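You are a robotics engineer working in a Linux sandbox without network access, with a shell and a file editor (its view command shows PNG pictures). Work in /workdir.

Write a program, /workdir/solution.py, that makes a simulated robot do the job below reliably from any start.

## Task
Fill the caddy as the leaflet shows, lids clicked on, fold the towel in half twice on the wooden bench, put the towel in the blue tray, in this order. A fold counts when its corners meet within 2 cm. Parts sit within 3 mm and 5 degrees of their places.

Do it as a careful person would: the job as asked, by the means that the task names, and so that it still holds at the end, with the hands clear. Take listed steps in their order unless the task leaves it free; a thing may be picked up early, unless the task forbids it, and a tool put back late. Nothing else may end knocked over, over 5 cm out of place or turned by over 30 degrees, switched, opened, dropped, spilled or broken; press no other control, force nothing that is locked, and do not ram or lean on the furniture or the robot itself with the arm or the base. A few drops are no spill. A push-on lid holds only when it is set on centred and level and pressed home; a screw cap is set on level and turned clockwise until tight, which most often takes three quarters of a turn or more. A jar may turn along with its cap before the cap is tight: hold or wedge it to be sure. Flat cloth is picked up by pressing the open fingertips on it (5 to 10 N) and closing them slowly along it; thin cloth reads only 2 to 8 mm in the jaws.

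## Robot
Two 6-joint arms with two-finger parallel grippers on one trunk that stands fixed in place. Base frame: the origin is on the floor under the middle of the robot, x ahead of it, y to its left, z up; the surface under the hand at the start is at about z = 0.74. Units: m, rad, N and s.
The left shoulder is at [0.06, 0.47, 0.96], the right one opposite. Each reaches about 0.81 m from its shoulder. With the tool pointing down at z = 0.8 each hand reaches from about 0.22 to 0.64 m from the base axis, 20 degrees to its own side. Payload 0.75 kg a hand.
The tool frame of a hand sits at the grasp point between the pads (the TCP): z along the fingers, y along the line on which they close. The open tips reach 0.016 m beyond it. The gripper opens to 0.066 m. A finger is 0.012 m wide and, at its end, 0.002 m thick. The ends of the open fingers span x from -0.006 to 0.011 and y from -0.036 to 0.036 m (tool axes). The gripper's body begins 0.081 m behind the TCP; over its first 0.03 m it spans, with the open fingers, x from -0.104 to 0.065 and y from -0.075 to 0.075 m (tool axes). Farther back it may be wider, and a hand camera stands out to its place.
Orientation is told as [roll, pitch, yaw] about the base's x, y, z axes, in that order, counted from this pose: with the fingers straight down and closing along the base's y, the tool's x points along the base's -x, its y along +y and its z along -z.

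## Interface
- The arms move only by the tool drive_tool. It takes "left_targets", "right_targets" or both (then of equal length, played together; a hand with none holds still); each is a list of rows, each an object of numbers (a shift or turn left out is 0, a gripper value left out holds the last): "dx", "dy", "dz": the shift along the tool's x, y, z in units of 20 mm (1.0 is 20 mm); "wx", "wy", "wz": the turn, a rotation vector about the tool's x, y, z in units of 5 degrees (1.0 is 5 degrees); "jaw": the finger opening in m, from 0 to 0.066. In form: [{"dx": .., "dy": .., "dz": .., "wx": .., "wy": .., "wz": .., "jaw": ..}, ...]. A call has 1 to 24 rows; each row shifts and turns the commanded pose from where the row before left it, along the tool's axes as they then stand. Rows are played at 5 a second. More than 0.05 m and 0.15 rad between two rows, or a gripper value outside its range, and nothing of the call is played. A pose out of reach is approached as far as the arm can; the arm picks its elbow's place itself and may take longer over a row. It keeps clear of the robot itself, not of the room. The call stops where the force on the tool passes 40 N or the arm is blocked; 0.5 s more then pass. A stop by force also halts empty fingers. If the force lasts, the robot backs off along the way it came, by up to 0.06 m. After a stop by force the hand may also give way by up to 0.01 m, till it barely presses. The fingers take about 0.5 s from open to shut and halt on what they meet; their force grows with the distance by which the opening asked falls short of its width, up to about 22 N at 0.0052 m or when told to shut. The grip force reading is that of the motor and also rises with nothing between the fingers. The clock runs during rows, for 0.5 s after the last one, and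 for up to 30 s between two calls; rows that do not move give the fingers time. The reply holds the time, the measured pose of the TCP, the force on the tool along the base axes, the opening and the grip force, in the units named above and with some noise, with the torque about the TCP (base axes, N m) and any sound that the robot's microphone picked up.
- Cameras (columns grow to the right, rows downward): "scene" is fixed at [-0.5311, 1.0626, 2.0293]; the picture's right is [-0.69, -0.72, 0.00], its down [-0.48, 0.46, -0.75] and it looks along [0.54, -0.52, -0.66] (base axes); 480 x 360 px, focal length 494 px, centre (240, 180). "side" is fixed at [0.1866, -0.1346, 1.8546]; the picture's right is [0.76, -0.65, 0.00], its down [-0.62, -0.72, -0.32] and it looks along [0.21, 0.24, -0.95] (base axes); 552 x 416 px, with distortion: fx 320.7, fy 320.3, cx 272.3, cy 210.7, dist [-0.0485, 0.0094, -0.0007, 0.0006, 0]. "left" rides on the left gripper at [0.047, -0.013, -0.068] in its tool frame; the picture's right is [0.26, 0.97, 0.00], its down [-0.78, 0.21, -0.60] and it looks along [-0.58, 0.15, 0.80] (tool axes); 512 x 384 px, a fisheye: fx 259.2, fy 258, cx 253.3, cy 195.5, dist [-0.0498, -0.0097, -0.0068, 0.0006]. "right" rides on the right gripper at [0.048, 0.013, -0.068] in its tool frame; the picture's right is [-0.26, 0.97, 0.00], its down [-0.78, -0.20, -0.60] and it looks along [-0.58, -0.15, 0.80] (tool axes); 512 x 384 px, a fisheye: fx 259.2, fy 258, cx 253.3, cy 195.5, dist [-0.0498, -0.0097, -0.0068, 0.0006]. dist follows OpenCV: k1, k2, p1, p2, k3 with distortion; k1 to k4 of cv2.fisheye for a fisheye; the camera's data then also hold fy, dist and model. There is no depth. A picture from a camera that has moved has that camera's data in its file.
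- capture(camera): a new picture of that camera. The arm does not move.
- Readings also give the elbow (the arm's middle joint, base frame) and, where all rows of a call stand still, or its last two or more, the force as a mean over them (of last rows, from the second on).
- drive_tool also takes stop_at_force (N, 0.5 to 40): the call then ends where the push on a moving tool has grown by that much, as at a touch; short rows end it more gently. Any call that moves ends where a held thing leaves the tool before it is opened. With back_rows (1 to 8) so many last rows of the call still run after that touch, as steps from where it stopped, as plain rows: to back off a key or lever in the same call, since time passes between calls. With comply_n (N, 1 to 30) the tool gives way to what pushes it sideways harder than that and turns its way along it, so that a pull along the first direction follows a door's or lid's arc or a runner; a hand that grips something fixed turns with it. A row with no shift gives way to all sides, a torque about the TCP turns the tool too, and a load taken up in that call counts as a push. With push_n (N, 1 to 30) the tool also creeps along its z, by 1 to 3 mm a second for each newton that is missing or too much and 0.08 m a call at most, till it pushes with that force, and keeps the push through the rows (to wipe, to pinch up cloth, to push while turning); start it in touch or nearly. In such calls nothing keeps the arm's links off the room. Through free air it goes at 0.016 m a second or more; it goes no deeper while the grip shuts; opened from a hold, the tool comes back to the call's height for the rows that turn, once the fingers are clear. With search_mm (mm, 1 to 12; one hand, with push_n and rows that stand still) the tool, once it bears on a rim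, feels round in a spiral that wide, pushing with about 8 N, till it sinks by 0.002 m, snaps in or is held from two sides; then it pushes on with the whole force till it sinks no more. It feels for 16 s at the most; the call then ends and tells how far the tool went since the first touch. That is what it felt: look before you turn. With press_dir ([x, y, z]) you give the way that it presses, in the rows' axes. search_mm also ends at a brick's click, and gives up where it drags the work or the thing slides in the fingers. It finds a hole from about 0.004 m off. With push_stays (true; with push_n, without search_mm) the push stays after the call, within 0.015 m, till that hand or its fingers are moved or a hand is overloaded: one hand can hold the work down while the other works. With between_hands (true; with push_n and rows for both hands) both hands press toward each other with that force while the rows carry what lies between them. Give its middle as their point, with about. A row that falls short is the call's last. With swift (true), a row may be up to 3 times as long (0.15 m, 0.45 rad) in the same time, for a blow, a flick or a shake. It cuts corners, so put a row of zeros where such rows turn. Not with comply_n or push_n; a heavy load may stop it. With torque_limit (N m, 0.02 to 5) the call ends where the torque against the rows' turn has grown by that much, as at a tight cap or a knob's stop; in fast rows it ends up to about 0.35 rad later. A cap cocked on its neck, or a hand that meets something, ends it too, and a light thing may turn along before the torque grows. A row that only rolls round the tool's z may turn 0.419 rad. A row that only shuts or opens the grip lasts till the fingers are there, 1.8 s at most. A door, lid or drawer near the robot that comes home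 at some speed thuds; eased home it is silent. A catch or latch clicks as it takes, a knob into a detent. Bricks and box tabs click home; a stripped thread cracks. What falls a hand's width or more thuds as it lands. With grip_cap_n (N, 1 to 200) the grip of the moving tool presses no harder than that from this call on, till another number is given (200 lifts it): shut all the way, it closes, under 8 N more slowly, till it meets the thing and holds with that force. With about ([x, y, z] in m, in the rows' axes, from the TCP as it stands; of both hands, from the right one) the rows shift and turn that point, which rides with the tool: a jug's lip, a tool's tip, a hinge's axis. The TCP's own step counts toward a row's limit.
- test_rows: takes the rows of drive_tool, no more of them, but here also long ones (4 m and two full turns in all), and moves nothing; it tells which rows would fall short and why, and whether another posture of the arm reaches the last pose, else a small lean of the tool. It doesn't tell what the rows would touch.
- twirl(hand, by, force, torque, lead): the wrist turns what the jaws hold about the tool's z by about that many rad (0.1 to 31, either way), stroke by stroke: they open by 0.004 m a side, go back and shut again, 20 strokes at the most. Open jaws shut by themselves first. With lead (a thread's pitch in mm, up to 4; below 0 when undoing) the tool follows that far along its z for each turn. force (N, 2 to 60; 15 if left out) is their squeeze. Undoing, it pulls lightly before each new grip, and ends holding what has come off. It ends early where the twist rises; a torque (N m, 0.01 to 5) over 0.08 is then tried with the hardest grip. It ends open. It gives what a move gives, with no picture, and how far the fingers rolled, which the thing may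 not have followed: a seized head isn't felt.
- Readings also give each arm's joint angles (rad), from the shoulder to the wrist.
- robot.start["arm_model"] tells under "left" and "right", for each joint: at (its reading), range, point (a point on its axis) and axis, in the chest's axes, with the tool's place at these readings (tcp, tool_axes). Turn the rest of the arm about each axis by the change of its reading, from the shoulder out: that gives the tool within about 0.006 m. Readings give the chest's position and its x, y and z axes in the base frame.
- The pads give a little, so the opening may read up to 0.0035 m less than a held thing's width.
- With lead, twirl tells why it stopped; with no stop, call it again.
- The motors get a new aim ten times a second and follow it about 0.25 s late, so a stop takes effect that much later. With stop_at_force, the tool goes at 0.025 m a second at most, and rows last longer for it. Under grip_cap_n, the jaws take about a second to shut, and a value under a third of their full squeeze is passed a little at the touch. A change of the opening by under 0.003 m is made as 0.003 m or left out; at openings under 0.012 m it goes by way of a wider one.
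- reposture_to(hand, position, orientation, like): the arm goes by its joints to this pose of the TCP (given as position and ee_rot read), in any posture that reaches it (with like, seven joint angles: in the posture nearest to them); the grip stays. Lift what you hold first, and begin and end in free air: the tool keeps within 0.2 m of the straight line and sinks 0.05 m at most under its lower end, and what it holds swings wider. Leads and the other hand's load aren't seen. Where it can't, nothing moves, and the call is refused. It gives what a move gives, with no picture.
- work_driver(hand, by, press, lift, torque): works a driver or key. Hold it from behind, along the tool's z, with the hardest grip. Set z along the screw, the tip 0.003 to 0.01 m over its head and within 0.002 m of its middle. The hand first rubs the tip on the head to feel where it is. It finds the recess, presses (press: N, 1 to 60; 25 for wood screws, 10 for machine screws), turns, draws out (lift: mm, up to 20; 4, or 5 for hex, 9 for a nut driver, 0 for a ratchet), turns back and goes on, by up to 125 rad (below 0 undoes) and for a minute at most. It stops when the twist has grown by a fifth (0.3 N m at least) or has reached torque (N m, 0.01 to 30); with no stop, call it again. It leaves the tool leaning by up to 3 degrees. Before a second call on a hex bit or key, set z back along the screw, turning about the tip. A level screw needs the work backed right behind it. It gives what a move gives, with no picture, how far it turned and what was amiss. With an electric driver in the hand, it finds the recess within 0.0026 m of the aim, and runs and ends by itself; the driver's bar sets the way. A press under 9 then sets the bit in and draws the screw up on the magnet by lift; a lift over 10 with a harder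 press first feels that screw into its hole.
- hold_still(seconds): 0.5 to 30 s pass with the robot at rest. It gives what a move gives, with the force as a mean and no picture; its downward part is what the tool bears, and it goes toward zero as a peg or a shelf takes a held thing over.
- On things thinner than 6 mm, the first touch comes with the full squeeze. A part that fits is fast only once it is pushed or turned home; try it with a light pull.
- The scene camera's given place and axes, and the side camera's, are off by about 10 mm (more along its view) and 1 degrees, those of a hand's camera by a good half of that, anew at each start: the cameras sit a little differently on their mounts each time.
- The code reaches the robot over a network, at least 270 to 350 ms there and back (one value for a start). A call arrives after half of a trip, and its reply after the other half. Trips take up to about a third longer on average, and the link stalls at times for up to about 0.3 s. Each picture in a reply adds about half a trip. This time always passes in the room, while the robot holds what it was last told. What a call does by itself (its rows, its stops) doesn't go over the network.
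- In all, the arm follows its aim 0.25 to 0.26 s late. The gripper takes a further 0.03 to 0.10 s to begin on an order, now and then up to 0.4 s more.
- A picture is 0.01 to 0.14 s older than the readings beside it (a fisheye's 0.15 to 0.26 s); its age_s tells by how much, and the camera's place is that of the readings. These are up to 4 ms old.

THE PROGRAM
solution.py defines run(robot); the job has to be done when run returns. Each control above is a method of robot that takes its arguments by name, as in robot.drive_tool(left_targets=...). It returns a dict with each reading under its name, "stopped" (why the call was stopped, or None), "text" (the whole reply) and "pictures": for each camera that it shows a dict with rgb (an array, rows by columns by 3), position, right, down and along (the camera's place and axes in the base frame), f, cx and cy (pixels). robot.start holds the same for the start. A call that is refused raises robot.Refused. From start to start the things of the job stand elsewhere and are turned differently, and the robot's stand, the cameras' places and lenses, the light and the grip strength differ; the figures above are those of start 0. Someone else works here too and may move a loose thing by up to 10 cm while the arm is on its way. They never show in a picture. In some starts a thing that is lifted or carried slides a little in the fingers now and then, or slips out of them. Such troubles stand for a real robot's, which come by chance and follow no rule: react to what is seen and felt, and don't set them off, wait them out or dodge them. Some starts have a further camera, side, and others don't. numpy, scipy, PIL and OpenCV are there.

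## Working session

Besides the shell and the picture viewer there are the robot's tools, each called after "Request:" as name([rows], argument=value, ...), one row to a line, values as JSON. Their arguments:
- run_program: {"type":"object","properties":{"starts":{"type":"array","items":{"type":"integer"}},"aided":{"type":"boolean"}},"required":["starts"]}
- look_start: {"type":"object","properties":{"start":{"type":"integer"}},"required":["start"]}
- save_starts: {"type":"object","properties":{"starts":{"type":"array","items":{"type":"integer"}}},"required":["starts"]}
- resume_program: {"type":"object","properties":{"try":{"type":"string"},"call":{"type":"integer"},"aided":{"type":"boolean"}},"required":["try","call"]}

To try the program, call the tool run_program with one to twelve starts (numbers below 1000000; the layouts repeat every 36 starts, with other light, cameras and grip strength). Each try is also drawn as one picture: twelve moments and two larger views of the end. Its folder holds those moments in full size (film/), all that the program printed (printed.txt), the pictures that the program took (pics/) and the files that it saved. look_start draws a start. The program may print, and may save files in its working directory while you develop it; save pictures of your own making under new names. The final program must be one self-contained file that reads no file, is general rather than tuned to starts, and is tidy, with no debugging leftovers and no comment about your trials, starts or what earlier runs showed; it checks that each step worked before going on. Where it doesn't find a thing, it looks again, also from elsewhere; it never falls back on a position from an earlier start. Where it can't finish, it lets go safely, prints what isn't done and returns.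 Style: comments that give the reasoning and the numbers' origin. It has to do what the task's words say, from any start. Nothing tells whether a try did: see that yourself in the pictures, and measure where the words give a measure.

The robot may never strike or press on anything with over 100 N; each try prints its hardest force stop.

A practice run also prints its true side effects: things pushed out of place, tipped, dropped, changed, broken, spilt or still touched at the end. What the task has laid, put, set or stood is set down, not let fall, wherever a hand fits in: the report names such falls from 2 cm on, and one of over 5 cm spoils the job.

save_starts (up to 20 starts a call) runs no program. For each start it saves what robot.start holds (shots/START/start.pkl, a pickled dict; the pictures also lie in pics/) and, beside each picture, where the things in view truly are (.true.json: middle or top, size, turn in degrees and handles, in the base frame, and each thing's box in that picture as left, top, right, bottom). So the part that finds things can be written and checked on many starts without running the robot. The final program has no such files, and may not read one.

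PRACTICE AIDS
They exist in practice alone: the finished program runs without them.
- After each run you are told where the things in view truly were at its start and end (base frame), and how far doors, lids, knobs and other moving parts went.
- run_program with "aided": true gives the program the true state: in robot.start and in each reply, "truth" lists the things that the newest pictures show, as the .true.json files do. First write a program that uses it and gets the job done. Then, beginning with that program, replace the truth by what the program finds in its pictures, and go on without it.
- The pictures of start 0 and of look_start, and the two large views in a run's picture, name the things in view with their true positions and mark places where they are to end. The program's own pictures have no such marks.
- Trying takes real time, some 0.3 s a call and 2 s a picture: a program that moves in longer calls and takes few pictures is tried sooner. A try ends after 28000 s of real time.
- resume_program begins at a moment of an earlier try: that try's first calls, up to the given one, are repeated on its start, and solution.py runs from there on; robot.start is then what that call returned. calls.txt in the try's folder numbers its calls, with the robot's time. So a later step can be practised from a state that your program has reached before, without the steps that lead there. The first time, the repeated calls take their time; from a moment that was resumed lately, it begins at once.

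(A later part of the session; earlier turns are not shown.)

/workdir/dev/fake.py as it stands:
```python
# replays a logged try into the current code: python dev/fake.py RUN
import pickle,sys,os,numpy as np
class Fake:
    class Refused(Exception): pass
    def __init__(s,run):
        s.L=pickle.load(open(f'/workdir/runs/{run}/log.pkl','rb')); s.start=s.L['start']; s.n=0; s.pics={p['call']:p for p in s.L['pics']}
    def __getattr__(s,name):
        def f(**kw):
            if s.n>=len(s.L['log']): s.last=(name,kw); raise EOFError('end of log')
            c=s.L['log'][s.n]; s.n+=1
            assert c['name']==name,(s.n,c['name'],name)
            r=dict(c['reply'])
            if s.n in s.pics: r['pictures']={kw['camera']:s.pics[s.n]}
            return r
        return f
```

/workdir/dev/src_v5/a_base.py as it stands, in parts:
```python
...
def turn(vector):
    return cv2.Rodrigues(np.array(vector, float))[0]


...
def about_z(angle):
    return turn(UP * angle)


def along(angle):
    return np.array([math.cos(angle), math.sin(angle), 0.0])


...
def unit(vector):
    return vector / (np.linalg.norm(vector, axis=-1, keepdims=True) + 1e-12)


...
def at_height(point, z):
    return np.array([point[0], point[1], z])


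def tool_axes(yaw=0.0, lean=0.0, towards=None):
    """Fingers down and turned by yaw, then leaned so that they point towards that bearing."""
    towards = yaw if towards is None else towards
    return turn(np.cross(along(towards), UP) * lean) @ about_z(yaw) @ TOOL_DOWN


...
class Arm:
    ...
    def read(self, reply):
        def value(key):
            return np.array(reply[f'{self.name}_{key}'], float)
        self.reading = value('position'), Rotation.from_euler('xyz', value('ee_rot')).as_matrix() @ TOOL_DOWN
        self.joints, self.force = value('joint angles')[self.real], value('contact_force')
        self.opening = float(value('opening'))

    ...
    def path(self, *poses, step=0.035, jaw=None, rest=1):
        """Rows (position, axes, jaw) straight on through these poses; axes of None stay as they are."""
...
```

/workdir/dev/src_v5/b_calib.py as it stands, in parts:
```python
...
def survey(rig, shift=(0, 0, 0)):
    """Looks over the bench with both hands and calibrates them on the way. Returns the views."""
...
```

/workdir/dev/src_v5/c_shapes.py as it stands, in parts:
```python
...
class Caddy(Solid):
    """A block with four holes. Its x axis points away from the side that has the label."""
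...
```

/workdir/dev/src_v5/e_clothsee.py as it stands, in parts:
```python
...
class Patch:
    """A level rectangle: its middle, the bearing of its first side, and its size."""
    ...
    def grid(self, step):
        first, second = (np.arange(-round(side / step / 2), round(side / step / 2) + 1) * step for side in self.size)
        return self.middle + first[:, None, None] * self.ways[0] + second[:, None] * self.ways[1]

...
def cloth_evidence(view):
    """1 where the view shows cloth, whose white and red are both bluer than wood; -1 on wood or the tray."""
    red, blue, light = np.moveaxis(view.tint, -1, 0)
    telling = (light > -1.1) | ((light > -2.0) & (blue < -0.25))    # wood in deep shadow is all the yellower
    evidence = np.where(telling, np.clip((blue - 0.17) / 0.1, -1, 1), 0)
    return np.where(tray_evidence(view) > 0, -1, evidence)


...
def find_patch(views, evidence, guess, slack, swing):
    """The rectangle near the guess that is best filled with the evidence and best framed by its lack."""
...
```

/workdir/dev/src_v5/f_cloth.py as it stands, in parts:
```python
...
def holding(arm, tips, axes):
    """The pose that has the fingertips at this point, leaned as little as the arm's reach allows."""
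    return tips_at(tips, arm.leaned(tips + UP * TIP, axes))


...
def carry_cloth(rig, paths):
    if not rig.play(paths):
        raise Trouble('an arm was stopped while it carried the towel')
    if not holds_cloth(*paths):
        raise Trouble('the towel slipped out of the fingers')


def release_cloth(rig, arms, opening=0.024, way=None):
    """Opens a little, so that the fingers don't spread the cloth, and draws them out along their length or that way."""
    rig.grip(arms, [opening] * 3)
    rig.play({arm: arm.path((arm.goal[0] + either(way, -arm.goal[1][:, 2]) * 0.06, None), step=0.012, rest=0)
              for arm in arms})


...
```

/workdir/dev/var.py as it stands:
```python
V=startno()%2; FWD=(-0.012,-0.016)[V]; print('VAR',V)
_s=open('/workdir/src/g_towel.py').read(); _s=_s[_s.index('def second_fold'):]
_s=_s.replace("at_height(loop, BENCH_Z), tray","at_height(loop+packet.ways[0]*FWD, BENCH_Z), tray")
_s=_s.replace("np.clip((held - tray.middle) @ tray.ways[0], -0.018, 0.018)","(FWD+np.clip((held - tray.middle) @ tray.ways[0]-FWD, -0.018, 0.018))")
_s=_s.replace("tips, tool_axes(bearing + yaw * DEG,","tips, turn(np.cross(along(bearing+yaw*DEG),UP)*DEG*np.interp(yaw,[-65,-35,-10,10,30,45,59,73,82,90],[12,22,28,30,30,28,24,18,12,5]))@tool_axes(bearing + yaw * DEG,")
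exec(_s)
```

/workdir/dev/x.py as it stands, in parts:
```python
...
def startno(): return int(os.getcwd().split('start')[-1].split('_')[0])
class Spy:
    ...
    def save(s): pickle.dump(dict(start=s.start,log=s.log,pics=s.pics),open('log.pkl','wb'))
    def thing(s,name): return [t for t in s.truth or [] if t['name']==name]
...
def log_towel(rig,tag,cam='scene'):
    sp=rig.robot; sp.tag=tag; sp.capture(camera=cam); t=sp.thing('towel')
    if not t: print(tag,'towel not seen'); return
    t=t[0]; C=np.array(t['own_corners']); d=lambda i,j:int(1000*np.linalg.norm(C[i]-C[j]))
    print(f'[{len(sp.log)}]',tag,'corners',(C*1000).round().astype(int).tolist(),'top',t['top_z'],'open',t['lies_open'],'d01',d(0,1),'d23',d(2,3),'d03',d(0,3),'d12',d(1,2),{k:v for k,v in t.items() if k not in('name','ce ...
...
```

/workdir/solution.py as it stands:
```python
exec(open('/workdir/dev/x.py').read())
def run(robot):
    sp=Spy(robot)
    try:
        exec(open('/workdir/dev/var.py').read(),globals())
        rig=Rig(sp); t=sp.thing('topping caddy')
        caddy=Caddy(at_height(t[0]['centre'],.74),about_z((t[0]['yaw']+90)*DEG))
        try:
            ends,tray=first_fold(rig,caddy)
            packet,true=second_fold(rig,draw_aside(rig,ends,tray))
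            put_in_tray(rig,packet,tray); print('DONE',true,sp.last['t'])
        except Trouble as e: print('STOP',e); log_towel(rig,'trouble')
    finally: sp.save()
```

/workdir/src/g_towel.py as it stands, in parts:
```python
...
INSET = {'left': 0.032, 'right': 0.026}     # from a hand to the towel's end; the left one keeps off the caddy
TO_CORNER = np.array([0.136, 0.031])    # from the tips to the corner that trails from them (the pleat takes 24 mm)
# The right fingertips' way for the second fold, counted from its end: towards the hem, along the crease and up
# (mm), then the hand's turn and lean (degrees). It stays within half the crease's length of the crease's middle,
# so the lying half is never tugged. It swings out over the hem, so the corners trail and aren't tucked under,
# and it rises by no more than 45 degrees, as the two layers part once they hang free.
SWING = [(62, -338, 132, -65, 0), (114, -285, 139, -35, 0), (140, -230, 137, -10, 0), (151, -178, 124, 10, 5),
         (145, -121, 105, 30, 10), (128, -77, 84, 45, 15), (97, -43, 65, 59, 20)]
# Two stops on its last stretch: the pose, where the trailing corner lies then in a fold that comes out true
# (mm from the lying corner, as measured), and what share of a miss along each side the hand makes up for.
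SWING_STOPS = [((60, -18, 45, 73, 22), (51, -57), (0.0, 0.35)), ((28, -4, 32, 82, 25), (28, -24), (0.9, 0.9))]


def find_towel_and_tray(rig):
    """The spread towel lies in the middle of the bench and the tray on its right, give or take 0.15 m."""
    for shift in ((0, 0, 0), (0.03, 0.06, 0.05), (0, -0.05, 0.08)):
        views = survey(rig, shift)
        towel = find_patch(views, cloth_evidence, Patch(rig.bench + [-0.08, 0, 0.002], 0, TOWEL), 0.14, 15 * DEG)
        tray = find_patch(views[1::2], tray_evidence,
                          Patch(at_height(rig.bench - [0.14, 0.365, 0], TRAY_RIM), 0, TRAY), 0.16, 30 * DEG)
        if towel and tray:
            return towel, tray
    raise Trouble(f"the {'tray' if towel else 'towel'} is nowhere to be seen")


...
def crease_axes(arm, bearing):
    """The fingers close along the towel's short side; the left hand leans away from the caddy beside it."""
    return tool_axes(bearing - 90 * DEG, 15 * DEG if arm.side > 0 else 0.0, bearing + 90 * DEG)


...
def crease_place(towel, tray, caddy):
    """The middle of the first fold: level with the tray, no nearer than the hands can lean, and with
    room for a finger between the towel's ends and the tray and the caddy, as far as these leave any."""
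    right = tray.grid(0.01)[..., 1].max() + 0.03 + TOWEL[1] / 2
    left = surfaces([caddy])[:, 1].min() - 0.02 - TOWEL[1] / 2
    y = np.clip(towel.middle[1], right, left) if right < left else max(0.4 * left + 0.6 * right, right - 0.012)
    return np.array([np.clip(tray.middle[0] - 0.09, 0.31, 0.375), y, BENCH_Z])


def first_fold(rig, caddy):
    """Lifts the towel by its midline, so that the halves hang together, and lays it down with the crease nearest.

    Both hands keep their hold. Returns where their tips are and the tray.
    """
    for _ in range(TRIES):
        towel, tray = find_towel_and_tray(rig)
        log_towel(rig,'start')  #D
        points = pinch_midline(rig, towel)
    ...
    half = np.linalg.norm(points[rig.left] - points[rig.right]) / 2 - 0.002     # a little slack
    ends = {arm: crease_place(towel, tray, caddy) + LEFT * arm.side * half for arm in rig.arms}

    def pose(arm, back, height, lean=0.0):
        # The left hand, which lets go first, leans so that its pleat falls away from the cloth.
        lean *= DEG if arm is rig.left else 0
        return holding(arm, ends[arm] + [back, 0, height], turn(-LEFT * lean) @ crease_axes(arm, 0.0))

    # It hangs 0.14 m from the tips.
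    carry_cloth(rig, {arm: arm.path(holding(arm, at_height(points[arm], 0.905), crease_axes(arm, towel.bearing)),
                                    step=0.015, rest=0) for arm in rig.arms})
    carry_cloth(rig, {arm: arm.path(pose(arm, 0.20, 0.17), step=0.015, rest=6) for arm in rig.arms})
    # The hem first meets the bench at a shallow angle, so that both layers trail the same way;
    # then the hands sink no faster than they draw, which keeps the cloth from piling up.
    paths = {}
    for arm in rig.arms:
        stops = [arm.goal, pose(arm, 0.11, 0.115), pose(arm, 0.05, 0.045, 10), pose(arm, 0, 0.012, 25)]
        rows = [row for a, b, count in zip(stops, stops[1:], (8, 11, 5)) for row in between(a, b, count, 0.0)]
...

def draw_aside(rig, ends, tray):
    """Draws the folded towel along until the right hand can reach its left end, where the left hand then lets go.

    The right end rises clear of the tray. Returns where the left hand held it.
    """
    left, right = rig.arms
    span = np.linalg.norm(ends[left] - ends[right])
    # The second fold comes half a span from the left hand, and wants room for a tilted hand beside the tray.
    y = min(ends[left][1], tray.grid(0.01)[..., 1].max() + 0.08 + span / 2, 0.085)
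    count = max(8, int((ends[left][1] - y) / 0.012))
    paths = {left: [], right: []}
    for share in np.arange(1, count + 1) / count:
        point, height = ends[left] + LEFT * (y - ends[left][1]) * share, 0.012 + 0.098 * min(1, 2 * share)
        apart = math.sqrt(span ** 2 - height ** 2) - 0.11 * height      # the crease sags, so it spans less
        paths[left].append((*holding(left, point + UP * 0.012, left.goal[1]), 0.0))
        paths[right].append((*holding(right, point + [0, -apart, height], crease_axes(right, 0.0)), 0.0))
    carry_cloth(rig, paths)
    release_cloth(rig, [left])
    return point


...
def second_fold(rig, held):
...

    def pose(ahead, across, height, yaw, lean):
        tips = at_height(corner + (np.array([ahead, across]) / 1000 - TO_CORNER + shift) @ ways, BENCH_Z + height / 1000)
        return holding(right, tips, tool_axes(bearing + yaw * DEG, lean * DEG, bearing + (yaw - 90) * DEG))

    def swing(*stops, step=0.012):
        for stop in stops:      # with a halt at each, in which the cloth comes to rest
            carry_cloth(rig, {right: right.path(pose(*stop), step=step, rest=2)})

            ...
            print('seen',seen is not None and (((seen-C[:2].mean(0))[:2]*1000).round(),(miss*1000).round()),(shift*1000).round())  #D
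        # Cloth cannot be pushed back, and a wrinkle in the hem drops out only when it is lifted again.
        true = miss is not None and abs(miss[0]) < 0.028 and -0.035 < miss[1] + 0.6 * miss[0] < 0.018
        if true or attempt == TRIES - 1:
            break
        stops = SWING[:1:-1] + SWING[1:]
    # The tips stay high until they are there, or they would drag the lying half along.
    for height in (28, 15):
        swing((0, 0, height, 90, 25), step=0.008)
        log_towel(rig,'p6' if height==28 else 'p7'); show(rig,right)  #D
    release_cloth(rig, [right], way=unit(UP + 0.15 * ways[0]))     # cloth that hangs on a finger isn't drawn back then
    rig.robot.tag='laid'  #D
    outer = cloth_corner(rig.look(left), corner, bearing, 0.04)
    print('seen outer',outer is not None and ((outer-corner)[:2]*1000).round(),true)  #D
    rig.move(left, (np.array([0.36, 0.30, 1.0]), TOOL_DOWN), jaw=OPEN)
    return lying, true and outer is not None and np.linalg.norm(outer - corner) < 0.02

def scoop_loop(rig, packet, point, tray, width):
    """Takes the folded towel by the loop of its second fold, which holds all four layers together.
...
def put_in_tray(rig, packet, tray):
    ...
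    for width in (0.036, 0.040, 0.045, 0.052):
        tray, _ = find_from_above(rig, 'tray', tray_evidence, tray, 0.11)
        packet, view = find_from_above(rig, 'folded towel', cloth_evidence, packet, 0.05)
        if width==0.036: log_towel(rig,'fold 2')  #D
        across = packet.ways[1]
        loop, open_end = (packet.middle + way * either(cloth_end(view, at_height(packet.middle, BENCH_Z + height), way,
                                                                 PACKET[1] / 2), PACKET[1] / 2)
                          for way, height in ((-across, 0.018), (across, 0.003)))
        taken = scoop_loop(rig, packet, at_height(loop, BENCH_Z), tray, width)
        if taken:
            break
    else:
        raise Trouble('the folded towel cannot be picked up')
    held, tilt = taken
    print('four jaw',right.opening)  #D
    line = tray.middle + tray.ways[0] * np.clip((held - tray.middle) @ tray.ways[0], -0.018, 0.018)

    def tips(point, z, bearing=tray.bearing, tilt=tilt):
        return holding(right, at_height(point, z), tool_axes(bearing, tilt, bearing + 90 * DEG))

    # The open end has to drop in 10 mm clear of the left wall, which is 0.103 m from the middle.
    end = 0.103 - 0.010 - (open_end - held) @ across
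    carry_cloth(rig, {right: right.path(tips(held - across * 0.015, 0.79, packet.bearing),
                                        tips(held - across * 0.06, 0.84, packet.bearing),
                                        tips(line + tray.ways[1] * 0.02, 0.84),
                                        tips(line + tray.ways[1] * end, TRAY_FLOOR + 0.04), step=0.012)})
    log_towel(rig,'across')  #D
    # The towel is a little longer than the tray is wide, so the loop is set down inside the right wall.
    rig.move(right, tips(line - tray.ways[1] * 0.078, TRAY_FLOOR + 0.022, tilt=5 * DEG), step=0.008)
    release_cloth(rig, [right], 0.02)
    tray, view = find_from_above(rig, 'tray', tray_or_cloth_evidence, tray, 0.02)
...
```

```bash
cd /workdir; python - <<'E'
s=open('src/g_towel.py').read()
def rep(a,b):
    global s
    assert s.count(a)==1,a
    s=s.replace(a,b)
old=s[s.index("# The right fingertips' way"):s.index("def find_towel_and_tray")]
rep(old,'''# The right fingertips' way for the second fold, counted from its end: towards the hem, along the crease and up
# (mm), then the hand's turn, its lean to the hem and its slope (degrees). It stays within half the crease's length
# of the crease's middle, so the lying half is never tugged. It swings out over the hem, so the corners trail and
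# aren't tucked under, and it rises by no more than 45 degrees, as the two layers part once they hang free.
# The hand turns and slopes as the crease does, or the cloth would have to wrinkle to make up the difference.
SWING = [(62, -338, 132, -65, 0, 12), (114, -285, 139, -35, 0, 22), (140, -230, 137, -10, 0, 28),
         (151, -178, 124, 10, 5, 30), (145, -121, 105, 30, 10, 30), (128, -77, 84, 45, 15, 28), (97, -43, 65, 59, 20, 24)]
# Two stops on its last stretch: the pose, where the trailing corner lies then in a fold that comes out true
# (mm from the lying corner, as measured), and what share of a miss along each side the hand makes up for.
SWING_STOPS = [((60, -18, 45, 73, 22, 18), (53, -57), (0.0, 0.35)), ((28, -4, 32, 82, 25, 12), (28, -24), (0.9, 0.9))]


''')
rep("def pose(ahead, across, height, yaw, lean):","def pose(ahead, across, height, yaw, lean, slope):")
rep("        return holding(right, tips, tool_axes(bearing + yaw * DEG, lean * DEG, bearing + (yaw - 90) * DEG))\n",
"""        yaw = bearing + yaw * DEG
        return holding(right, tips, turn(np.cross(along(yaw), UP) * slope * DEG) @ tool_axes(yaw, lean * DEG, yaw - 90 * DEG))
""")
rep("swing((0, 0, height, 90, 25), step=0.008)","swing((0, 0, height, 90, 25, 5), step=0.008)")
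rep("tray.middle[0] - 0.09, 0.31, 0.375","tray.middle[0] - 0.078, 0.31, 0.375")
rep("""        taken = scoop_loop(rig, packet, at_height(loop, BENCH_Z), tray, width)
""","""        taken = scoop_loop(rig, packet, at_height(loop - packet.ways[0] * OFF_MIDDLE, BENCH_Z), tray, width)
""")
rep("    line = tray.middle + tray.ways[0] * np.clip((held - tray.middle) @ tray.ways[0], -0.018, 0.018)\n",
"    line = tray.middle + tray.ways[0] * np.clip((held - tray.middle) @ tray.ways[0], -0.018 - OFF_MIDDLE, 0.018 - OFF_MIDDLE)\n")
rep("""    # The open end has to drop in 10 mm clear of the left wall, which is 0.103 m from the middle.
    end = 0.103 - 0.010 - (open_end - held) @ across
""","""    # The open end has to drop in clear of the left wall, which is 0.103 m from the middle. Its last corner
    # lags by up to 0.02 m, as the towel is drawn out and a little askew.
    end = 0.103 - 0.022 - (open_end - held) @ across
""")
rep("TO_CORNER = np","OFF_MIDDLE = 0.014      # the folded towel is taken so much nearer its crease, where its layers lie closer together\nTO_CORNER = np")
open('src/g_towel.py','w').write(s)
E
cp -r src dev/src_v6
cat > dev/sol_lf.py <<'E'
exec(open('/workdir/dev/x.py').read())
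K=startno()//36%12
_s=open('/workdir/src/g_towel.py').read(); _s=_s[_s.index('def first_fold'):_s.index('def draw_aside')]
exec(_s.replace("    # It hangs 0.14 m from the tips.\n","    points=free(rig,points,towel)\n"))
def lf(rig,tag):
    log_towel(rig,tag); T=[t for e in rig.robot.log[-3:] for t in e['reply'].get('truth') or [] if 'leaflet' in t['name']]
    print('LF',tag,T and (T[-1]['centre'],T[-1]['yaw']))
def free(rig,points,towel):
    # (dx, dy, z, step) legs
    legs=[[(-.07,0,.022,.005)],[(-.07,0,.022,.049)],[(-.05,0,.022,.049),(0,0,.022,.049),(-.07,0,.022,.049)],
          [(-.01,-.03,.022,.005),(-.07,-.03,.022,.01)],[(-.01,.025,.022,.005),(-.07,.025,.022,.01)],[(-.04,0,.10,.049)],
          [(.03,0,.17,.01)],[(-.10,0,.022,.049)],[(-.03,-.03,.03,.049)],[(.06,0,.19,.012)],[(-.03,0,.022,.003),(-.03,0,.16,.049)],[(0,0,.165,.049)]][K]
    print('VAR',K,legs); lf(rig,'pinched')
    for dx,dy,z,step in legs:
        carry_cloth(rig,{a:a.path(holding(a,at_height(points[a]+[dx,dy,0],BENCH_Z+z),crease_axes(a,towel.bearing)),step=step,rest=2) for a in rig.arms})
        lf(rig,'leg')
    return {a:points[a]+[dx,dy,0] for a in rig.arms}
def run(robot):
    sp=Spy(robot)
    try:
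        rig=Rig(sp); t=sp.thing('topping caddy')
        caddy=Caddy(at_height(t[0]['centre'],.74),about_z((t[0]['yaw']+90)*DEG))
        try: first_fold(rig,caddy); lf(rig,'end'); release_cloth(rig,rig.arms)
        except Trouble as e: print('STOP',e); lf(rig,'trouble')
    finally: sp.save()
E
cp dev/sol_lf.py solution.py; python -c "print([23+36*k for k in range(24,36)])"
```

```text
[887, 923, 959, 995, 1031, 1067, 1103, 1139, 1175, 1211, 1247, 1283]
```

Request:
run_program(starts=[887,923,959,995,1031,1067,1103,1139], aided=true)

```text
start 887: the program ran to its end; ended at 74 s after 34 calls; force stops 0; side effects: none; picture: runs/077_start887/film.png
truly, at the start (base frame, m): topping caddy middle [0.337, 0.391, 0.755], turned -115.0 degrees; syrup bottle middle [0.501, 0.315, 0.799], turned 178.0 degrees; oil bottle middle [0.544, 0.429, 0.799], turned 169.0 degrees; sugar shaker middle [0.476, 0.516, 0.772], turned -165.0 degrees; cocoa shaker middle [0.68, 0.481, 0.772], turned 81.0 degrees; bottle lid middle [0.615, 0.453, 0.757], turned 131.0 degrees; bottle lid middle [0.361, 0.568, 0.757], turned 73.0 degrees; shaker lid middle [0.422, 0.59, 0.747], turned -1.0 degrees; shaker lid middle [0.645, 0.374, 0.747], turned -52.0 degrees; towel middle [0.477, 0.062, 0.741], its own corners [[0.305, -0.166, 0.741], [0.622, -0.179, 0.741], [0.642, 0.281, 0.741], [0.327, 0.295, 0.743]], 100% lying open; wooden bench top [0.56, 0.05, 0.74], turned -90.0 degrees; blue tray top [0.415, -0.315, 0.745], turned -90.0 degrees; blue tray middle [0.415, -0.315, 0.755], turned -90.0 degrees; topping set leaflet middle [0.76, 0.036, 0.873], turned -79.0 degrees
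truly, at the end (base frame, m): topping caddy middle [0.337, 0.391, 0.755], turned -115.0 degrees; syrup bottle middle [0.501, 0.315, 0.799], turned 178.0 degrees; oil bottle middle [0.544, 0.429, 0.799], turned 169.0 degrees; sugar shaker middle [0.476, 0.516, 0.772], turned -165.0 degrees; cocoa shaker middle [0.68, 0.481, 0.772], turned 81.0 degrees; bottle lid middle [0.615, 0.453, 0.757], turned 131.0 degrees; bottle lid middle [0.361, 0.568, 0.757], turned 73.0 degrees; shaker lid middle [0.422, 0.59, 0.747], turned -1.0 degrees; shaker lid middle [0.645, 0.374, 0.747], turned -52.0 degrees; towel middle [0.395, 0.048, 0.742], its own corners [[0.455, -0.192, 0.742], [0.472, -0.183, 0.741], [0.469, 0.27, 0.743], [0.471, 0.269, 0.741]], 53% lying open; wooden bench top [0.56, 0.05, 0.74], turned -90.0 degrees; blue tray top [0.415, -0.315, 0.745], turned -90.0 degrees; blue tray middle [0.415, -0.315, 0.755], turned -90.0 degrees; topping set leaflet middle [0.73, 0.041, 0.873], turned -73.0 degrees

start 923: the program ran to its end; ended at 72 s after 34 calls; force stops 0; side effects: none; picture: runs/077_start923/film.png
truly, at the start (base frame, m): topping caddy middle [0.336, 0.391, 0.755], turned -115.0 degrees; syrup bottle middle [0.501, 0.315, 0.799], turned 178.0 degrees; oil bottle middle [0.544, 0.429, 0.799], turned 169.0 degrees; sugar shaker middle [0.475, 0.516, 0.772], turned -165.0 degrees; cocoa shaker middle [0.68, 0.481, 0.772], turned 81.0 degrees; bottle lid middle [0.615, 0.454, 0.757], turned 131.0 degrees; bottle lid middle [0.36, 0.568, 0.757], turned 73.0 degrees; shaker lid middle [0.422, 0.59, 0.747], turned -1.0 degrees; shaker lid middle [0.644, 0.375, 0.747], turned -52.0 degrees; towel middle [0.477, 0.063,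 0.741], its own corners [[0.305, -0.166, 0.741], [0.622, -0.179, 0.741], [0.642, 0.281, 0.741], [0.326, 0.295, 0.743]], 100% lying open; wooden bench top [0.56, 0.05, 0.74], turned -90.0 degrees; blue tray top [0.415, -0.315, 0.745], turned -90.0 degrees; blue tray middle [0.415, -0.315, 0.755], turned -90.0 degrees
truly, at the end (base frame, m): topping caddy middle [0.336, 0.391, 0.755], turned -115.0 degrees; syrup bottle middle [0.501, 0.315, 0.799], turned 178.0 degrees; oil bottle middle [0.544, 0.429, 0.799], turned 169.0 degrees; sugar shaker middle [0.475, 0.516, 0.772], turned -165.0 degrees; cocoa shaker middle [0.68, 0.481, 0.772], turned 81.0 degrees; bottle lid middle [0.615, 0.454, 0.757], turned 131.0 degrees; bottle lid middle [0.36, 0.568, 0.757], turned 73.0 degrees; shaker lid middle [0.422, 0.59, 0.747], turned -1.0 degrees; shaker lid middle [0.644, 0.375, 0.747], turned -52.0 degrees; towel middle [0.393, 0.046, 0.742], its own corners [[0.452, -0.195, 0.741], [0.468, -0.187, 0.741], [0.469, 0.267, 0.743], [0.471, 0.266, 0.741]], 52% lying open; wooden bench top [0.56, 0.05, 0.74], turned -90.0 degrees; blue tray top [0.415, -0.315, 0.745], turned -90.0 degrees; blue tray middle [0.415, -0.315, 0.755], turned -90.0 degrees; topping set leaflet middle [0.7, 0.053, 0.873], turned -68.0 degrees

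start 959: the program ran to its end; ended at 69 s after 38 calls; force stops 0; side effects: none; picture: runs/077_start959/film.png
truly, at the start (base frame, m): topping caddy middle [0.336, 0.391, 0.755], turned -115.0 degrees; syrup bottle middle [0.501, 0.315, 0.799], turned 178.0 degrees; oil bottle middle [0.544, 0.429, 0.799], turned 169.0 degrees; sugar shaker middle [0.475, 0.516, 0.772], turned -165.0 degrees; cocoa shaker middle [0.68, 0.481, 0.772], turned 81.0 degrees; bottle lid middle [0.615, 0.454, 0.757], turned 131.0 degrees; bottle lid middle [0.36, 0.568, 0.757], turned 73.0 degrees; shaker lid middle [0.422, 0.59, 0.747], turned -1.0 degrees; shaker lid middle [0.644, 0.375, 0.747], turned -52.0 degrees; towel middle [0.477, 0.063, 0.741], its own corners [[0.305, -0.166, 0.741], [0.622, -0.179, 0.741], [0.642, 0.281, 0.741], [0.326, 0.295, 0.743]], 100% lying open; wooden bench top [0.56, 0.05, 0.74], turned -90.0 degrees; blue tray top [0.415, -0.315, 0.745], turned -90.0 degrees; blue tray middle [0.415, -0.315, 0.755], turned -90.0 degrees
truly, at the end (base frame, m): topping caddy middle [0.336, 0.391, 0.755], turned -115.0 degrees; syrup bottle middle [0.501, 0.315, 0.799], turned 178.0 degrees; oil bottle middle [0.544, 0.429, 0.799], turned 169.0 degrees; sugar shaker middle [0.475, 0.516, 0.772], turned -165.0 degrees; cocoa shaker middle [0.68, 0.481, 0.772], turned 81.0 degrees; bottle lid middle [0.615, 0.454, 0.757], turned 131.0 degrees; bottle lid middle [0.36, 0.568, 0.757], turned 73.0 degrees; shaker lid middle [0.422, 0.59, 0.747], turned -1.0 degrees; shaker lid middle [0.644, 0.375, 0.747], turned -52.0 degrees; towel middle [0.396, 0.043, 0.742], its own corners [[0.449, -0.199, 0.742], [0.468, -0.191, 0.741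], [0.475, 0.263, 0.743], [0.477, 0.262, 0.741]], 54% lying open; wooden bench top [0.56, 0.05, 0.74], turned -90.0 degrees; blue tray top [0.415, -0.315, 0.745], turned -90.0 degrees; blue tray middle [0.415, -0.315, 0.755], turned -90.0 degrees; topping set leaflet middle [0.71, 0.049, 0.873], turned -69.0 degrees

start 995: the program ran to its end; ended at 70 s after 36 calls; force stops 0; side effects: none; picture: runs/077_start995/film.png
truly, at the start (base frame, m): topping caddy middle [0.337, 0.391, 0.755], turned -115.0 degrees; syrup bottle middle [0.501, 0.315, 0.799], turned 178.0 degrees; oil bottle middle [0.544, 0.429, 0.799], turned 169.0 degrees; sugar shaker middle [0.476, 0.516, 0.772], turned -165.0 degrees; cocoa shaker middle [0.68, 0.481, 0.772], turned 81.0 degrees; bottle lid middle [0.615, 0.453, 0.757], turned 131.0 degrees; bottle lid middle [0.361, 0.568, 0.757], turned 73.0 degrees; shaker lid middle [0.422, 0.59, 0.747], turned -1.0 degrees; shaker lid middle [0.645, 0.374, 0.747], turned -52.0 degrees; towel middle [0.477, 0.062, 0.741], its own corners [[0.305, -0.166, 0.741], [0.622, -0.179, 0.741], [0.642, 0.281, 0.741], [0.327, 0.295, 0.743]], 100% lying open; wooden bench top [0.56, 0.05, 0.74], turned -90.0 degrees; blue tray top [0.415, -0.315, 0.745], turned -90.0 degrees; blue tray middle [0.415, -0.315, 0.755], turned -90.0 degrees
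truly, at the end (base frame, m): topping caddy middle [0.337, 0.391, 0.755], turned -115.0 degrees; syrup bottle middle [0.501, 0.315, 0.799], turned 178.0 degrees; oil bottle middle [0.544, 0.429, 0.799], turned 169.0 degrees; sugar shaker middle [0.476, 0.516, 0.772], turned -165.0 degrees; cocoa shaker middle [0.68, 0.481, 0.772], turned 81.0 degrees; bottle lid middle [0.615, 0.453, 0.757], turned 131.0 degrees; bottle lid middle [0.361, 0.568, 0.757], turned 73.0 degrees; shaker lid middle [0.422, 0.59, 0.747], turned -1.0 degrees; shaker lid middle [0.645, 0.374, 0.747], turned -52.0 degrees; towel middle [0.395, 0.048, 0.742], its own corners [[0.455, -0.193, 0.742], [0.471, -0.18, 0.741], [0.469, 0.272, 0.743], [0.472, 0.268, 0.741]], 52% lying open; wooden bench top [0.56, 0.05, 0.74], turned -90.0 degrees; blue tray top [0.415, -0.315, 0.745], turned -90.0 degrees; blue tray middle [0.415, -0.315, 0.755], turned -90.0 degrees; topping set leaflet middle [0.711, 0.032, 0.873], turned -68.0 degrees

start 1031: the program ran to its end; ended at 75 s after 36 calls; force stops 0; side effects: none; picture: runs/077_start1031/film.png
truly, at the start (base frame, m): topping caddy middle [0.337, 0.391, 0.755], turned -115.0 degrees; syrup bottle middle [0.501, 0.315, 0.799], turned 178.0 degrees; oil bottle middle [0.544, 0.429, 0.799], turned 169.0 degrees; sugar shaker middle [0.476, 0.516, 0.772], turned -165.0 degrees; cocoa shaker middle [0.68, 0.481, 0.772], turned 81.0 degrees; bottle lid middle [0.615, 0.453, 0.757], turned 131.0 degrees; bottle lid middle [0.361, 0.568, 0.757], turned 73.0 degrees; shaker lid middle [0.422, 0.59, 0.747], turned -1.0 degrees; shaker lid middle [0.645, 0.374, 0.747], turned -52.0 degrees; towel middle [0.477, 0.062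, 0.741], its own corners [[0.305, -0.166, 0.741], [0.622, -0.179, 0.741], [0.642, 0.281, 0.741], [0.327, 0.295, 0.743]], 100% lying open; wooden bench top [0.56, 0.05, 0.74], turned -90.0 degrees; blue tray top [0.415, -0.315, 0.745], turned -90.0 degrees; blue tray middle [0.415, -0.315, 0.755], turned -90.0 degrees; topping set leaflet middle [0.76, 0.036, 0.873], turned -79.0 degrees
truly, at the end (base frame, m): topping caddy middle [0.337, 0.391, 0.755], turned -115.0 degrees; syrup bottle middle [0.501, 0.315, 0.799], turned 178.0 degrees; oil bottle middle [0.544, 0.429, 0.799], turned 169.0 degrees; sugar shaker middle [0.476, 0.516, 0.772], turned -165.0 degrees; cocoa shaker middle [0.68, 0.481, 0.772], turned 81.0 degrees; bottle lid middle [0.615, 0.453, 0.757], turned 131.0 degrees; bottle lid middle [0.361, 0.568, 0.757], turned 73.0 degrees; shaker lid middle [0.422, 0.59, 0.747], turned -1.0 degrees; shaker lid middle [0.645, 0.374, 0.747], turned -52.0 degrees; towel middle [0.396, 0.046, 0.742], its own corners [[0.453, -0.196, 0.741], [0.469, -0.186, 0.741], [0.473, 0.264, 0.743], [0.473, 0.265, 0.741]], 53% lying open; wooden bench top [0.56, 0.05, 0.74], turned -90.0 degrees; blue tray top [0.415, -0.315, 0.745], turned -90.0 degrees; blue tray middle [0.415, -0.315, 0.755], turned -90.0 degrees; topping set leaflet middle [0.723, 0.052, 0.873], turned -73.0 degrees

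start 1067: the program ran to its end; ended at 66 s after 34 calls; force stops 0; side effects: none; picture: runs/077_start1067/film.png
truly, at the start (base frame, m): topping caddy middle [0.337, 0.391, 0.755], turned -115.0 degrees; syrup bottle middle [0.501, 0.315, 0.799], turned 178.0 degrees; oil bottle middle [0.544, 0.429, 0.799], turned 169.0 degrees; sugar shaker middle [0.476, 0.516, 0.772], turned -165.0 degrees; cocoa shaker middle [0.68, 0.481, 0.772], turned 81.0 degrees; bottle lid middle [0.615, 0.453, 0.757], turned 131.0 degrees; bottle lid middle [0.361, 0.568, 0.757], turned 73.0 degrees; shaker lid middle [0.422, 0.59, 0.747], turned -1.0 degrees; shaker lid middle [0.645, 0.374, 0.747], turned -52.0 degrees; towel middle [0.477, 0.062, 0.741], its own corners [[0.305, -0.166, 0.741], [0.622, -0.179, 0.741], [0.642, 0.281, 0.741], [0.327, 0.295, 0.743]], 100% lying open; wooden bench top [0.56, 0.05, 0.74], turned -90.0 degrees; blue tray top [0.415, -0.315, 0.745], turned -90.0 degrees; blue tray middle [0.415, -0.315, 0.755], turned -90.0 degrees
truly, at the end (base frame, m): topping caddy middle [0.337, 0.391, 0.755], turned -115.0 degrees; syrup bottle middle [0.501, 0.315, 0.799], turned 178.0 degrees; oil bottle middle [0.544, 0.429, 0.799], turned 169.0 degrees; sugar shaker middle [0.476, 0.516, 0.772], turned -165.0 degrees; cocoa shaker middle [0.68, 0.481, 0.772], turned 81.0 degrees; bottle lid middle [0.615, 0.453, 0.757], turned 131.0 degrees; bottle lid middle [0.361, 0.568, 0.757], turned 73.0 degrees; shaker lid middle [0.422, 0.59, 0.747], turned -1.0 degrees; shaker lid middle [0.645, 0.374, 0.747], turned -52.0 degrees; towel middle [0.394, 0.048, 0.742], its own corners [[0.458, -0.194, 0.742], [0.472, -0.177, 0.741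], [0.465, 0.271, 0.743], [0.471, 0.268, 0.741]], 51% lying open; wooden bench top [0.56, 0.05, 0.74], turned -90.0 degrees; blue tray top [0.415, -0.315, 0.745], turned -90.0 degrees; blue tray middle [0.415, -0.315, 0.755], turned -90.0 degrees; topping set leaflet middle [0.658, 0.067, 0.873], turned -64.0 degrees

start 1103: the program ran to its end; ended at 69 s after 34 calls; force stops 0; side effects: none; picture: runs/077_start1103/film.png
truly, at the start (base frame, m): topping caddy middle [0.336, 0.391, 0.755], turned -115.0 degrees; syrup bottle middle [0.501, 0.315, 0.799], turned 178.0 degrees; oil bottle middle [0.544, 0.429, 0.799], turned 169.0 degrees; sugar shaker middle [0.475, 0.516, 0.772], turned -165.0 degrees; cocoa shaker middle [0.68, 0.481, 0.772], turned 81.0 degrees; bottle lid middle [0.615, 0.454, 0.757], turned 131.0 degrees; bottle lid middle [0.36, 0.568, 0.757], turned 73.0 degrees; shaker lid middle [0.422, 0.59, 0.747], turned -1.0 degrees; shaker lid middle [0.644, 0.375, 0.747], turned -52.0 degrees; towel middle [0.477, 0.063, 0.741], its own corners [[0.305, -0.166, 0.741], [0.622, -0.179, 0.741], [0.642, 0.281, 0.741], [0.326, 0.295, 0.743]], 100% lying open; wooden bench top [0.56, 0.05, 0.74], turned -90.0 degrees; blue tray top [0.415, -0.315, 0.745], turned -90.0 degrees; blue tray middle [0.415, -0.315, 0.755], turned -90.0 degrees
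truly, at the end (base frame, m): topping caddy middle [0.336, 0.391, 0.755], turned -115.0 degrees; syrup bottle middle [0.501, 0.315, 0.799], turned 178.0 degrees; oil bottle middle [0.544, 0.429, 0.799], turned 169.0 degrees; sugar shaker middle [0.475, 0.516, 0.772], turned -165.0 degrees; cocoa shaker middle [0.68, 0.481, 0.772], turned 81.0 degrees; bottle lid middle [0.615, 0.454, 0.757], turned 131.0 degrees; bottle lid middle [0.36, 0.568, 0.757], turned 73.0 degrees; shaker lid middle [0.422, 0.59, 0.747], turned -1.0 degrees; shaker lid middle [0.644, 0.375, 0.747], turned -52.0 degrees; towel middle [0.402, 0.044, 0.742], its own corners [[0.459, -0.199, 0.741], [0.473, -0.183, 0.741], [0.477, 0.27, 0.743], [0.481, 0.262, 0.741]], 52% lying open; wooden bench top [0.56, 0.05, 0.74], turned -90.0 degrees; blue tray top [0.415, -0.315, 0.745], turned -90.0 degrees; blue tray middle [0.415, -0.315, 0.755], turned -90.0 degrees; topping set leaflet middle [0.678, 0.061, 0.873], turned -67.0 degrees

start 1139: the program ran to its end; ended at 68 s after 34 calls; force stops 0; side effects: none; picture: runs/077_start1139/film.png
truly, at the start (base frame, m): topping caddy middle [0.336, 0.391, 0.755], turned -115.0 degrees; syrup bottle middle [0.501, 0.315, 0.799], turned 178.0 degrees; oil bottle middle [0.544, 0.429, 0.799], turned 169.0 degrees; sugar shaker middle [0.475, 0.516, 0.772], turned -165.0 degrees; cocoa shaker middle [0.68, 0.481, 0.772], turned 81.0 degrees; bottle lid middle [0.615, 0.454, 0.757], turned 131.0 degrees; bottle lid middle [0.36, 0.568, 0.757], turned 73.0 degrees; shaker lid middle [0.422, 0.59, 0.747], turned -1.0 degrees; shaker lid middle [0.644, 0.375, 0.747], turned -52.0 degrees; towel middle [0.477, 0.063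, 0.741], its own corners [[0.305, -0.166, 0.741], [0.622, -0.179, 0.741], [0.642, 0.281, 0.741], [0.326, 0.295, 0.743]], 100% lying open; wooden bench top [0.56, 0.05, 0.74], turned -90.0 degrees; blue tray top [0.415, -0.315, 0.745], turned -90.0 degrees; blue tray middle [0.415, -0.315, 0.755], turned -90.0 degrees; topping set leaflet middle [0.76, 0.037, 0.873], turned -79.0 degrees
truly, at the end (base frame, m): topping caddy middle [0.336, 0.391, 0.755], turned -115.0 degrees; syrup bottle middle [0.501, 0.315, 0.799], turned 178.0 degrees; oil bottle middle [0.544, 0.429, 0.799], turned 169.0 degrees; sugar shaker middle [0.475, 0.516, 0.772], turned -165.0 degrees; cocoa shaker middle [0.68, 0.481, 0.772], turned 81.0 degrees; bottle lid middle [0.615, 0.454, 0.757], turned 131.0 degrees; bottle lid middle [0.36, 0.568, 0.757], turned 73.0 degrees; shaker lid middle [0.422, 0.59, 0.747], turned -1.0 degrees; shaker lid middle [0.644, 0.375, 0.747], turned -52.0 degrees; towel middle [0.398, 0.046, 0.742], its own corners [[0.455, -0.195, 0.741], [0.472, -0.186, 0.741], [0.473, 0.269, 0.743], [0.475, 0.266, 0.741]], 53% lying open; wooden bench top [0.56, 0.05, 0.74], turned -90.0 degrees; blue tray top [0.415, -0.315, 0.745], turned -90.0 degrees; blue tray middle [0.415, -0.315, 0.755], turned -90.0 degrees; topping set leaflet middle [0.68, 0.061, 0.873], turned -66.0 degrees
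```

```bash
cd /workdir; for d in runs/077_*; do echo $d $(grep -E "VAR|LF|STOP" $d/out.txt | tr '\n' ' '); grep "fold 1" $d/out.txt | sed -E 's/ open .*//'; done
```

```text
runs/077_start1031 VAR 4 [(-0.01, 0.025, 0.022, 0.005), (-0.07, 0.025, 0.022, 0.01)] LF pinched ([0.754, 0.036, 0.873], -78.0) LF leg ([0.746, 0.041, 0.873], -77.0) LF leg ([0.723, 0.052, 0.873], -73.0) LF end ([0.723, 0.052, 0.873], -73.0)
[33] fold 1 corners [[453, -196, 741], [469, -186, 741], [473, 264, 743], [474, 265, 741]] top 0.775
runs/077_start1067 VAR 5 [(-0.04, 0, 0.1, 0.049)] LF pinched ([0.755, 0.037, 0.873], -78.0) LF leg ([0.704, 0.057, 0.873], -70.0) LF end ([0.658, 0.067, 0.873], -64.0)
[31] fold 1 corners [[459, -193, 742], [472, -177, 741], [466, 271, 743], [472, 268, 741]] top 0.774
runs/077_start1103 VAR 6 [(0.03, 0, 0.17, 0.01)] LF pinched ([0.755, 0.037, 0.873], -78.0) LF leg ([0.694, 0.063, 0.882], -71.0) LF end ([0.678, 0.061, 0.873], -67.0)
[31] fold 1 corners [[459, -199, 741], [474, -183, 741], [477, 270, 743], [482, 262, 741]] top 0.774
runs/077_start1139 VAR 7 [(-0.1, 0, 0.022, 0.049)] LF pinched ([0.755, 0.037, 0.873], -78.0) LF leg ([0.691, 0.059, 0.873], -68.0) LF end ([0.68, 0.061, 0.873], -66.0)
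[31] fold 1 corners [[455, -195, 741], [472, -186, 741], [474, 269, 742], [476, 266, 741]] top 0.772
runs/077_start887 VAR 0 [(-0.07, 0, 0.022, 0.005)] LF pinched ([0.755, 0.036, 0.873], -78.0) LF leg ([0.73, 0.041, 0.873], -73.0) LF end ([0.73, 0.041, 0.873], -73.0)
[31] fold 1 corners [[456, -192, 741], [472, -184, 741], [469, 269, 743], [471, 269, 741]] top 0.775
runs/077_start923 VAR 1 [(-0.07, 0, 0.022, 0.049)] LF pinched ([0.755, 0.037, 0.873], -78.0) LF leg ([0.711, 0.051, 0.873], -70.0) LF end ([0.7, 0.053, 0.873], -68.0)
[31] fold 1 corners [[453, -196, 741], [469, -188, 741], [469, 266, 743], [471, 265, 741]] top 0.774
runs/077_start959 VAR 2 [(-0.05, 0, 0.022, 0.049), (0, 0, 0.022, 0.049), (-0.07, 0, 0.022, 0.049)] LF pinched ([0.755, 0.037, 0.873], -78.0) LF leg ([0.725, 0.043, 0.873], -71.0) LF leg ([0.725, 0.043, 0.873], -71.0) LF leg ([0.715, 0.047, 0.873], -70.0) LF end ([0.71, 0.049, 0.873], -69.0)
[35] fold 1 corners [[449, -199, 742], [468, -191, 741], [475, 263, 743], [477, 262, 741]] top 0.774
runs/077_start995 VAR 3 [(-0.01, -0.03, 0.022, 0.005), (-0.07, -0.03, 0.022, 0.01)] LF pinched ([0.755, 0.037, 0.873], -78.0) LF leg ([0.75, 0.034, 0.873], -76.0) LF leg ([0.72, 0.031, 0.873], -69.0) LF end ([0.711, 0.032, 0.873], -68.0)
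[33] fold 1 corners [[455, -192, 742], [471, -179, 741], [470, 273, 743], [473, 269, 741]] top 0.773
```

```bash
cd /workdir; python - <<'E'
s=open('dev/sol_lf.py').read()
a=s.index("    legs=[["); b=s.index("    print('VAR'")
s=s[:a]+"    legs=[[(-.06,-.008,.022,.003)],[(-.06,-.008,.022,.0015)],[(-.06,-.008,.012,.003)],[(-.06,-.008,.012,.0015)],[(-.045,-.006,.022,.002)],[(-.06,-.008,.035,.002)]][K%6]\n"+s[b:]
open('dev/sol_lf.py','w').write(s)
E
cp dev/sol_lf.py solution.py; cd dev; cat > fe.py <<'E'
import sys,glob,numpy as np
exec(open('/workdir/dev/x.py').read())
from fake import Fake
seen=set(); R=[]
for d in sorted(glob.glob('/workdir/runs/07[3-7]*')+glob.glob('/workdir/runs/066*'))[::-1]:
    s=int(d.split('start')[-1])
    if s%36 in seen and s%36 not in (25,27) or s==220: continue
    seen.add(s%36); F=Fake(d.split('/')[-1]); rig=Rig(F)
    views=survey(rig); towel=find_patch(views, cloth_evidence, Patch(rig.bench + [-0.08, 0, 0.002], 0, TOWEL), 0.14, 15 * DEG)
    o=[]
    for off in (0.008,0.014,0.02):
        pts=Patch(towel.middle+towel.ways[0]*(TOWEL[0]/2+off),towel.bearing,(0.008,TOWEL[1]-0.02)).grid(0.002)
        v=np.clip(sum(w.at(pts,cloth_evidence(w)) for w in views),-1,1).mean(0); o.append('%3d'%(2*(v>0).sum()))
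    T=[t for r in [F.L['start']]+[e['reply'] for e in F.L['log'][:12]] for t in r.get('truth') or []]
    l=[t for t in T if 'leaflet' in t['name']]; c=np.array([t for t in T if t['name']=='towel'][0]['own_corners'])[1:3,:2]; gap=None
    if l:
        l=l[0]; w=along((l['yaw']+90)*DEG)[:2]; P=[np.array(l['centre'][:2])-0.0965*w+k*0.21*np.array([-w[1],w[0]]) for k in(-1,1)]
        n=unit(np.array([(c[1]-c[0])[1],-(c[1]-c[0])[0]])); gap=[int(1000*(p-c[0])@n) for p in P]
    R.append((min(gap or [999]),s%36,s,gap,o))
for r in sorted(R): print(*r[1:])
E
timeout 560 python fe.py
```

```text
23 995 [83, -14] ['148', '152', '170']
27 207 [11, -3] ['298', '388', '420']
27 243 [11, -3] ['304', '398', '420']
22 238 [-1, 16] ['376', '352', '404']
29 245 [2, 50] [' 48', '100', '160']
25 205 [4, 44] [' 70', '128', '194']
25 241 [4, 44] [' 56', '112', '182']
19 235 [29, 18] ['  0', ' 22', '232']
12 228 [26, 81] ['  0', '  0', '  0']
21 237 [26, 93] ['  0', '  0', '  0']
34 214 [36, 30] ['  0', '  0', '  0']
1 217 [34, 57] ['  0', '  0', '  0']
35 215 [56, 35] ['  0', '  0', '  0']
2 218 [37, 75] ['  0', '  0', '  0']
26 242 [88, 38] ['  0', '  0', '  0']
0 216 [90, 40] ['  0', '  0', '  0']
9 225 [42, 107] ['  0', '  0', '  0']
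14 230 [46, 62] ['  0', '  0', '  0']
17 233 [57, 50] ['  0', '  0', '  0']
24 240 [115, 50] ['  0', '  0', '  0']
3 219 [54, 92] ['  0', '  0', '  0']
7 223 [65, 56] ['  0', '  0', '  0']
16 232 [120, 57] ['  0', '  0', '  0']
20 236 [113, 58] ['  0', '  0', '  0']
8 224 [59, 62] ['  0', '  0', '  0']
10 226 [59, 63] ['  0', '  0', '  0']
13 229 [73, 67] ['  0', '  0', '  0']
28 244 [112, 68] ['  0', '  0', '  0']
32 212 [72, 87] ['  0', '  0', '  0']
30 246 [77, 107] ['  0', '  0', '  0']
31 211 [83, 78] ['  0', '  0', '  0']
15 231 [87, 81] ['  0', '  0', '  0']
6 222 [94, 95] ['  0', '  0', '  0']
18 234 [124, 96] ['  0', '  0', '  0']
33 213 [98, 117] ['  0', '  0', '  0']
11 227 [108, 104] ['  0', '  0', '  0']
5 221 [120, 143] ['  0', '  0', '  0']
```

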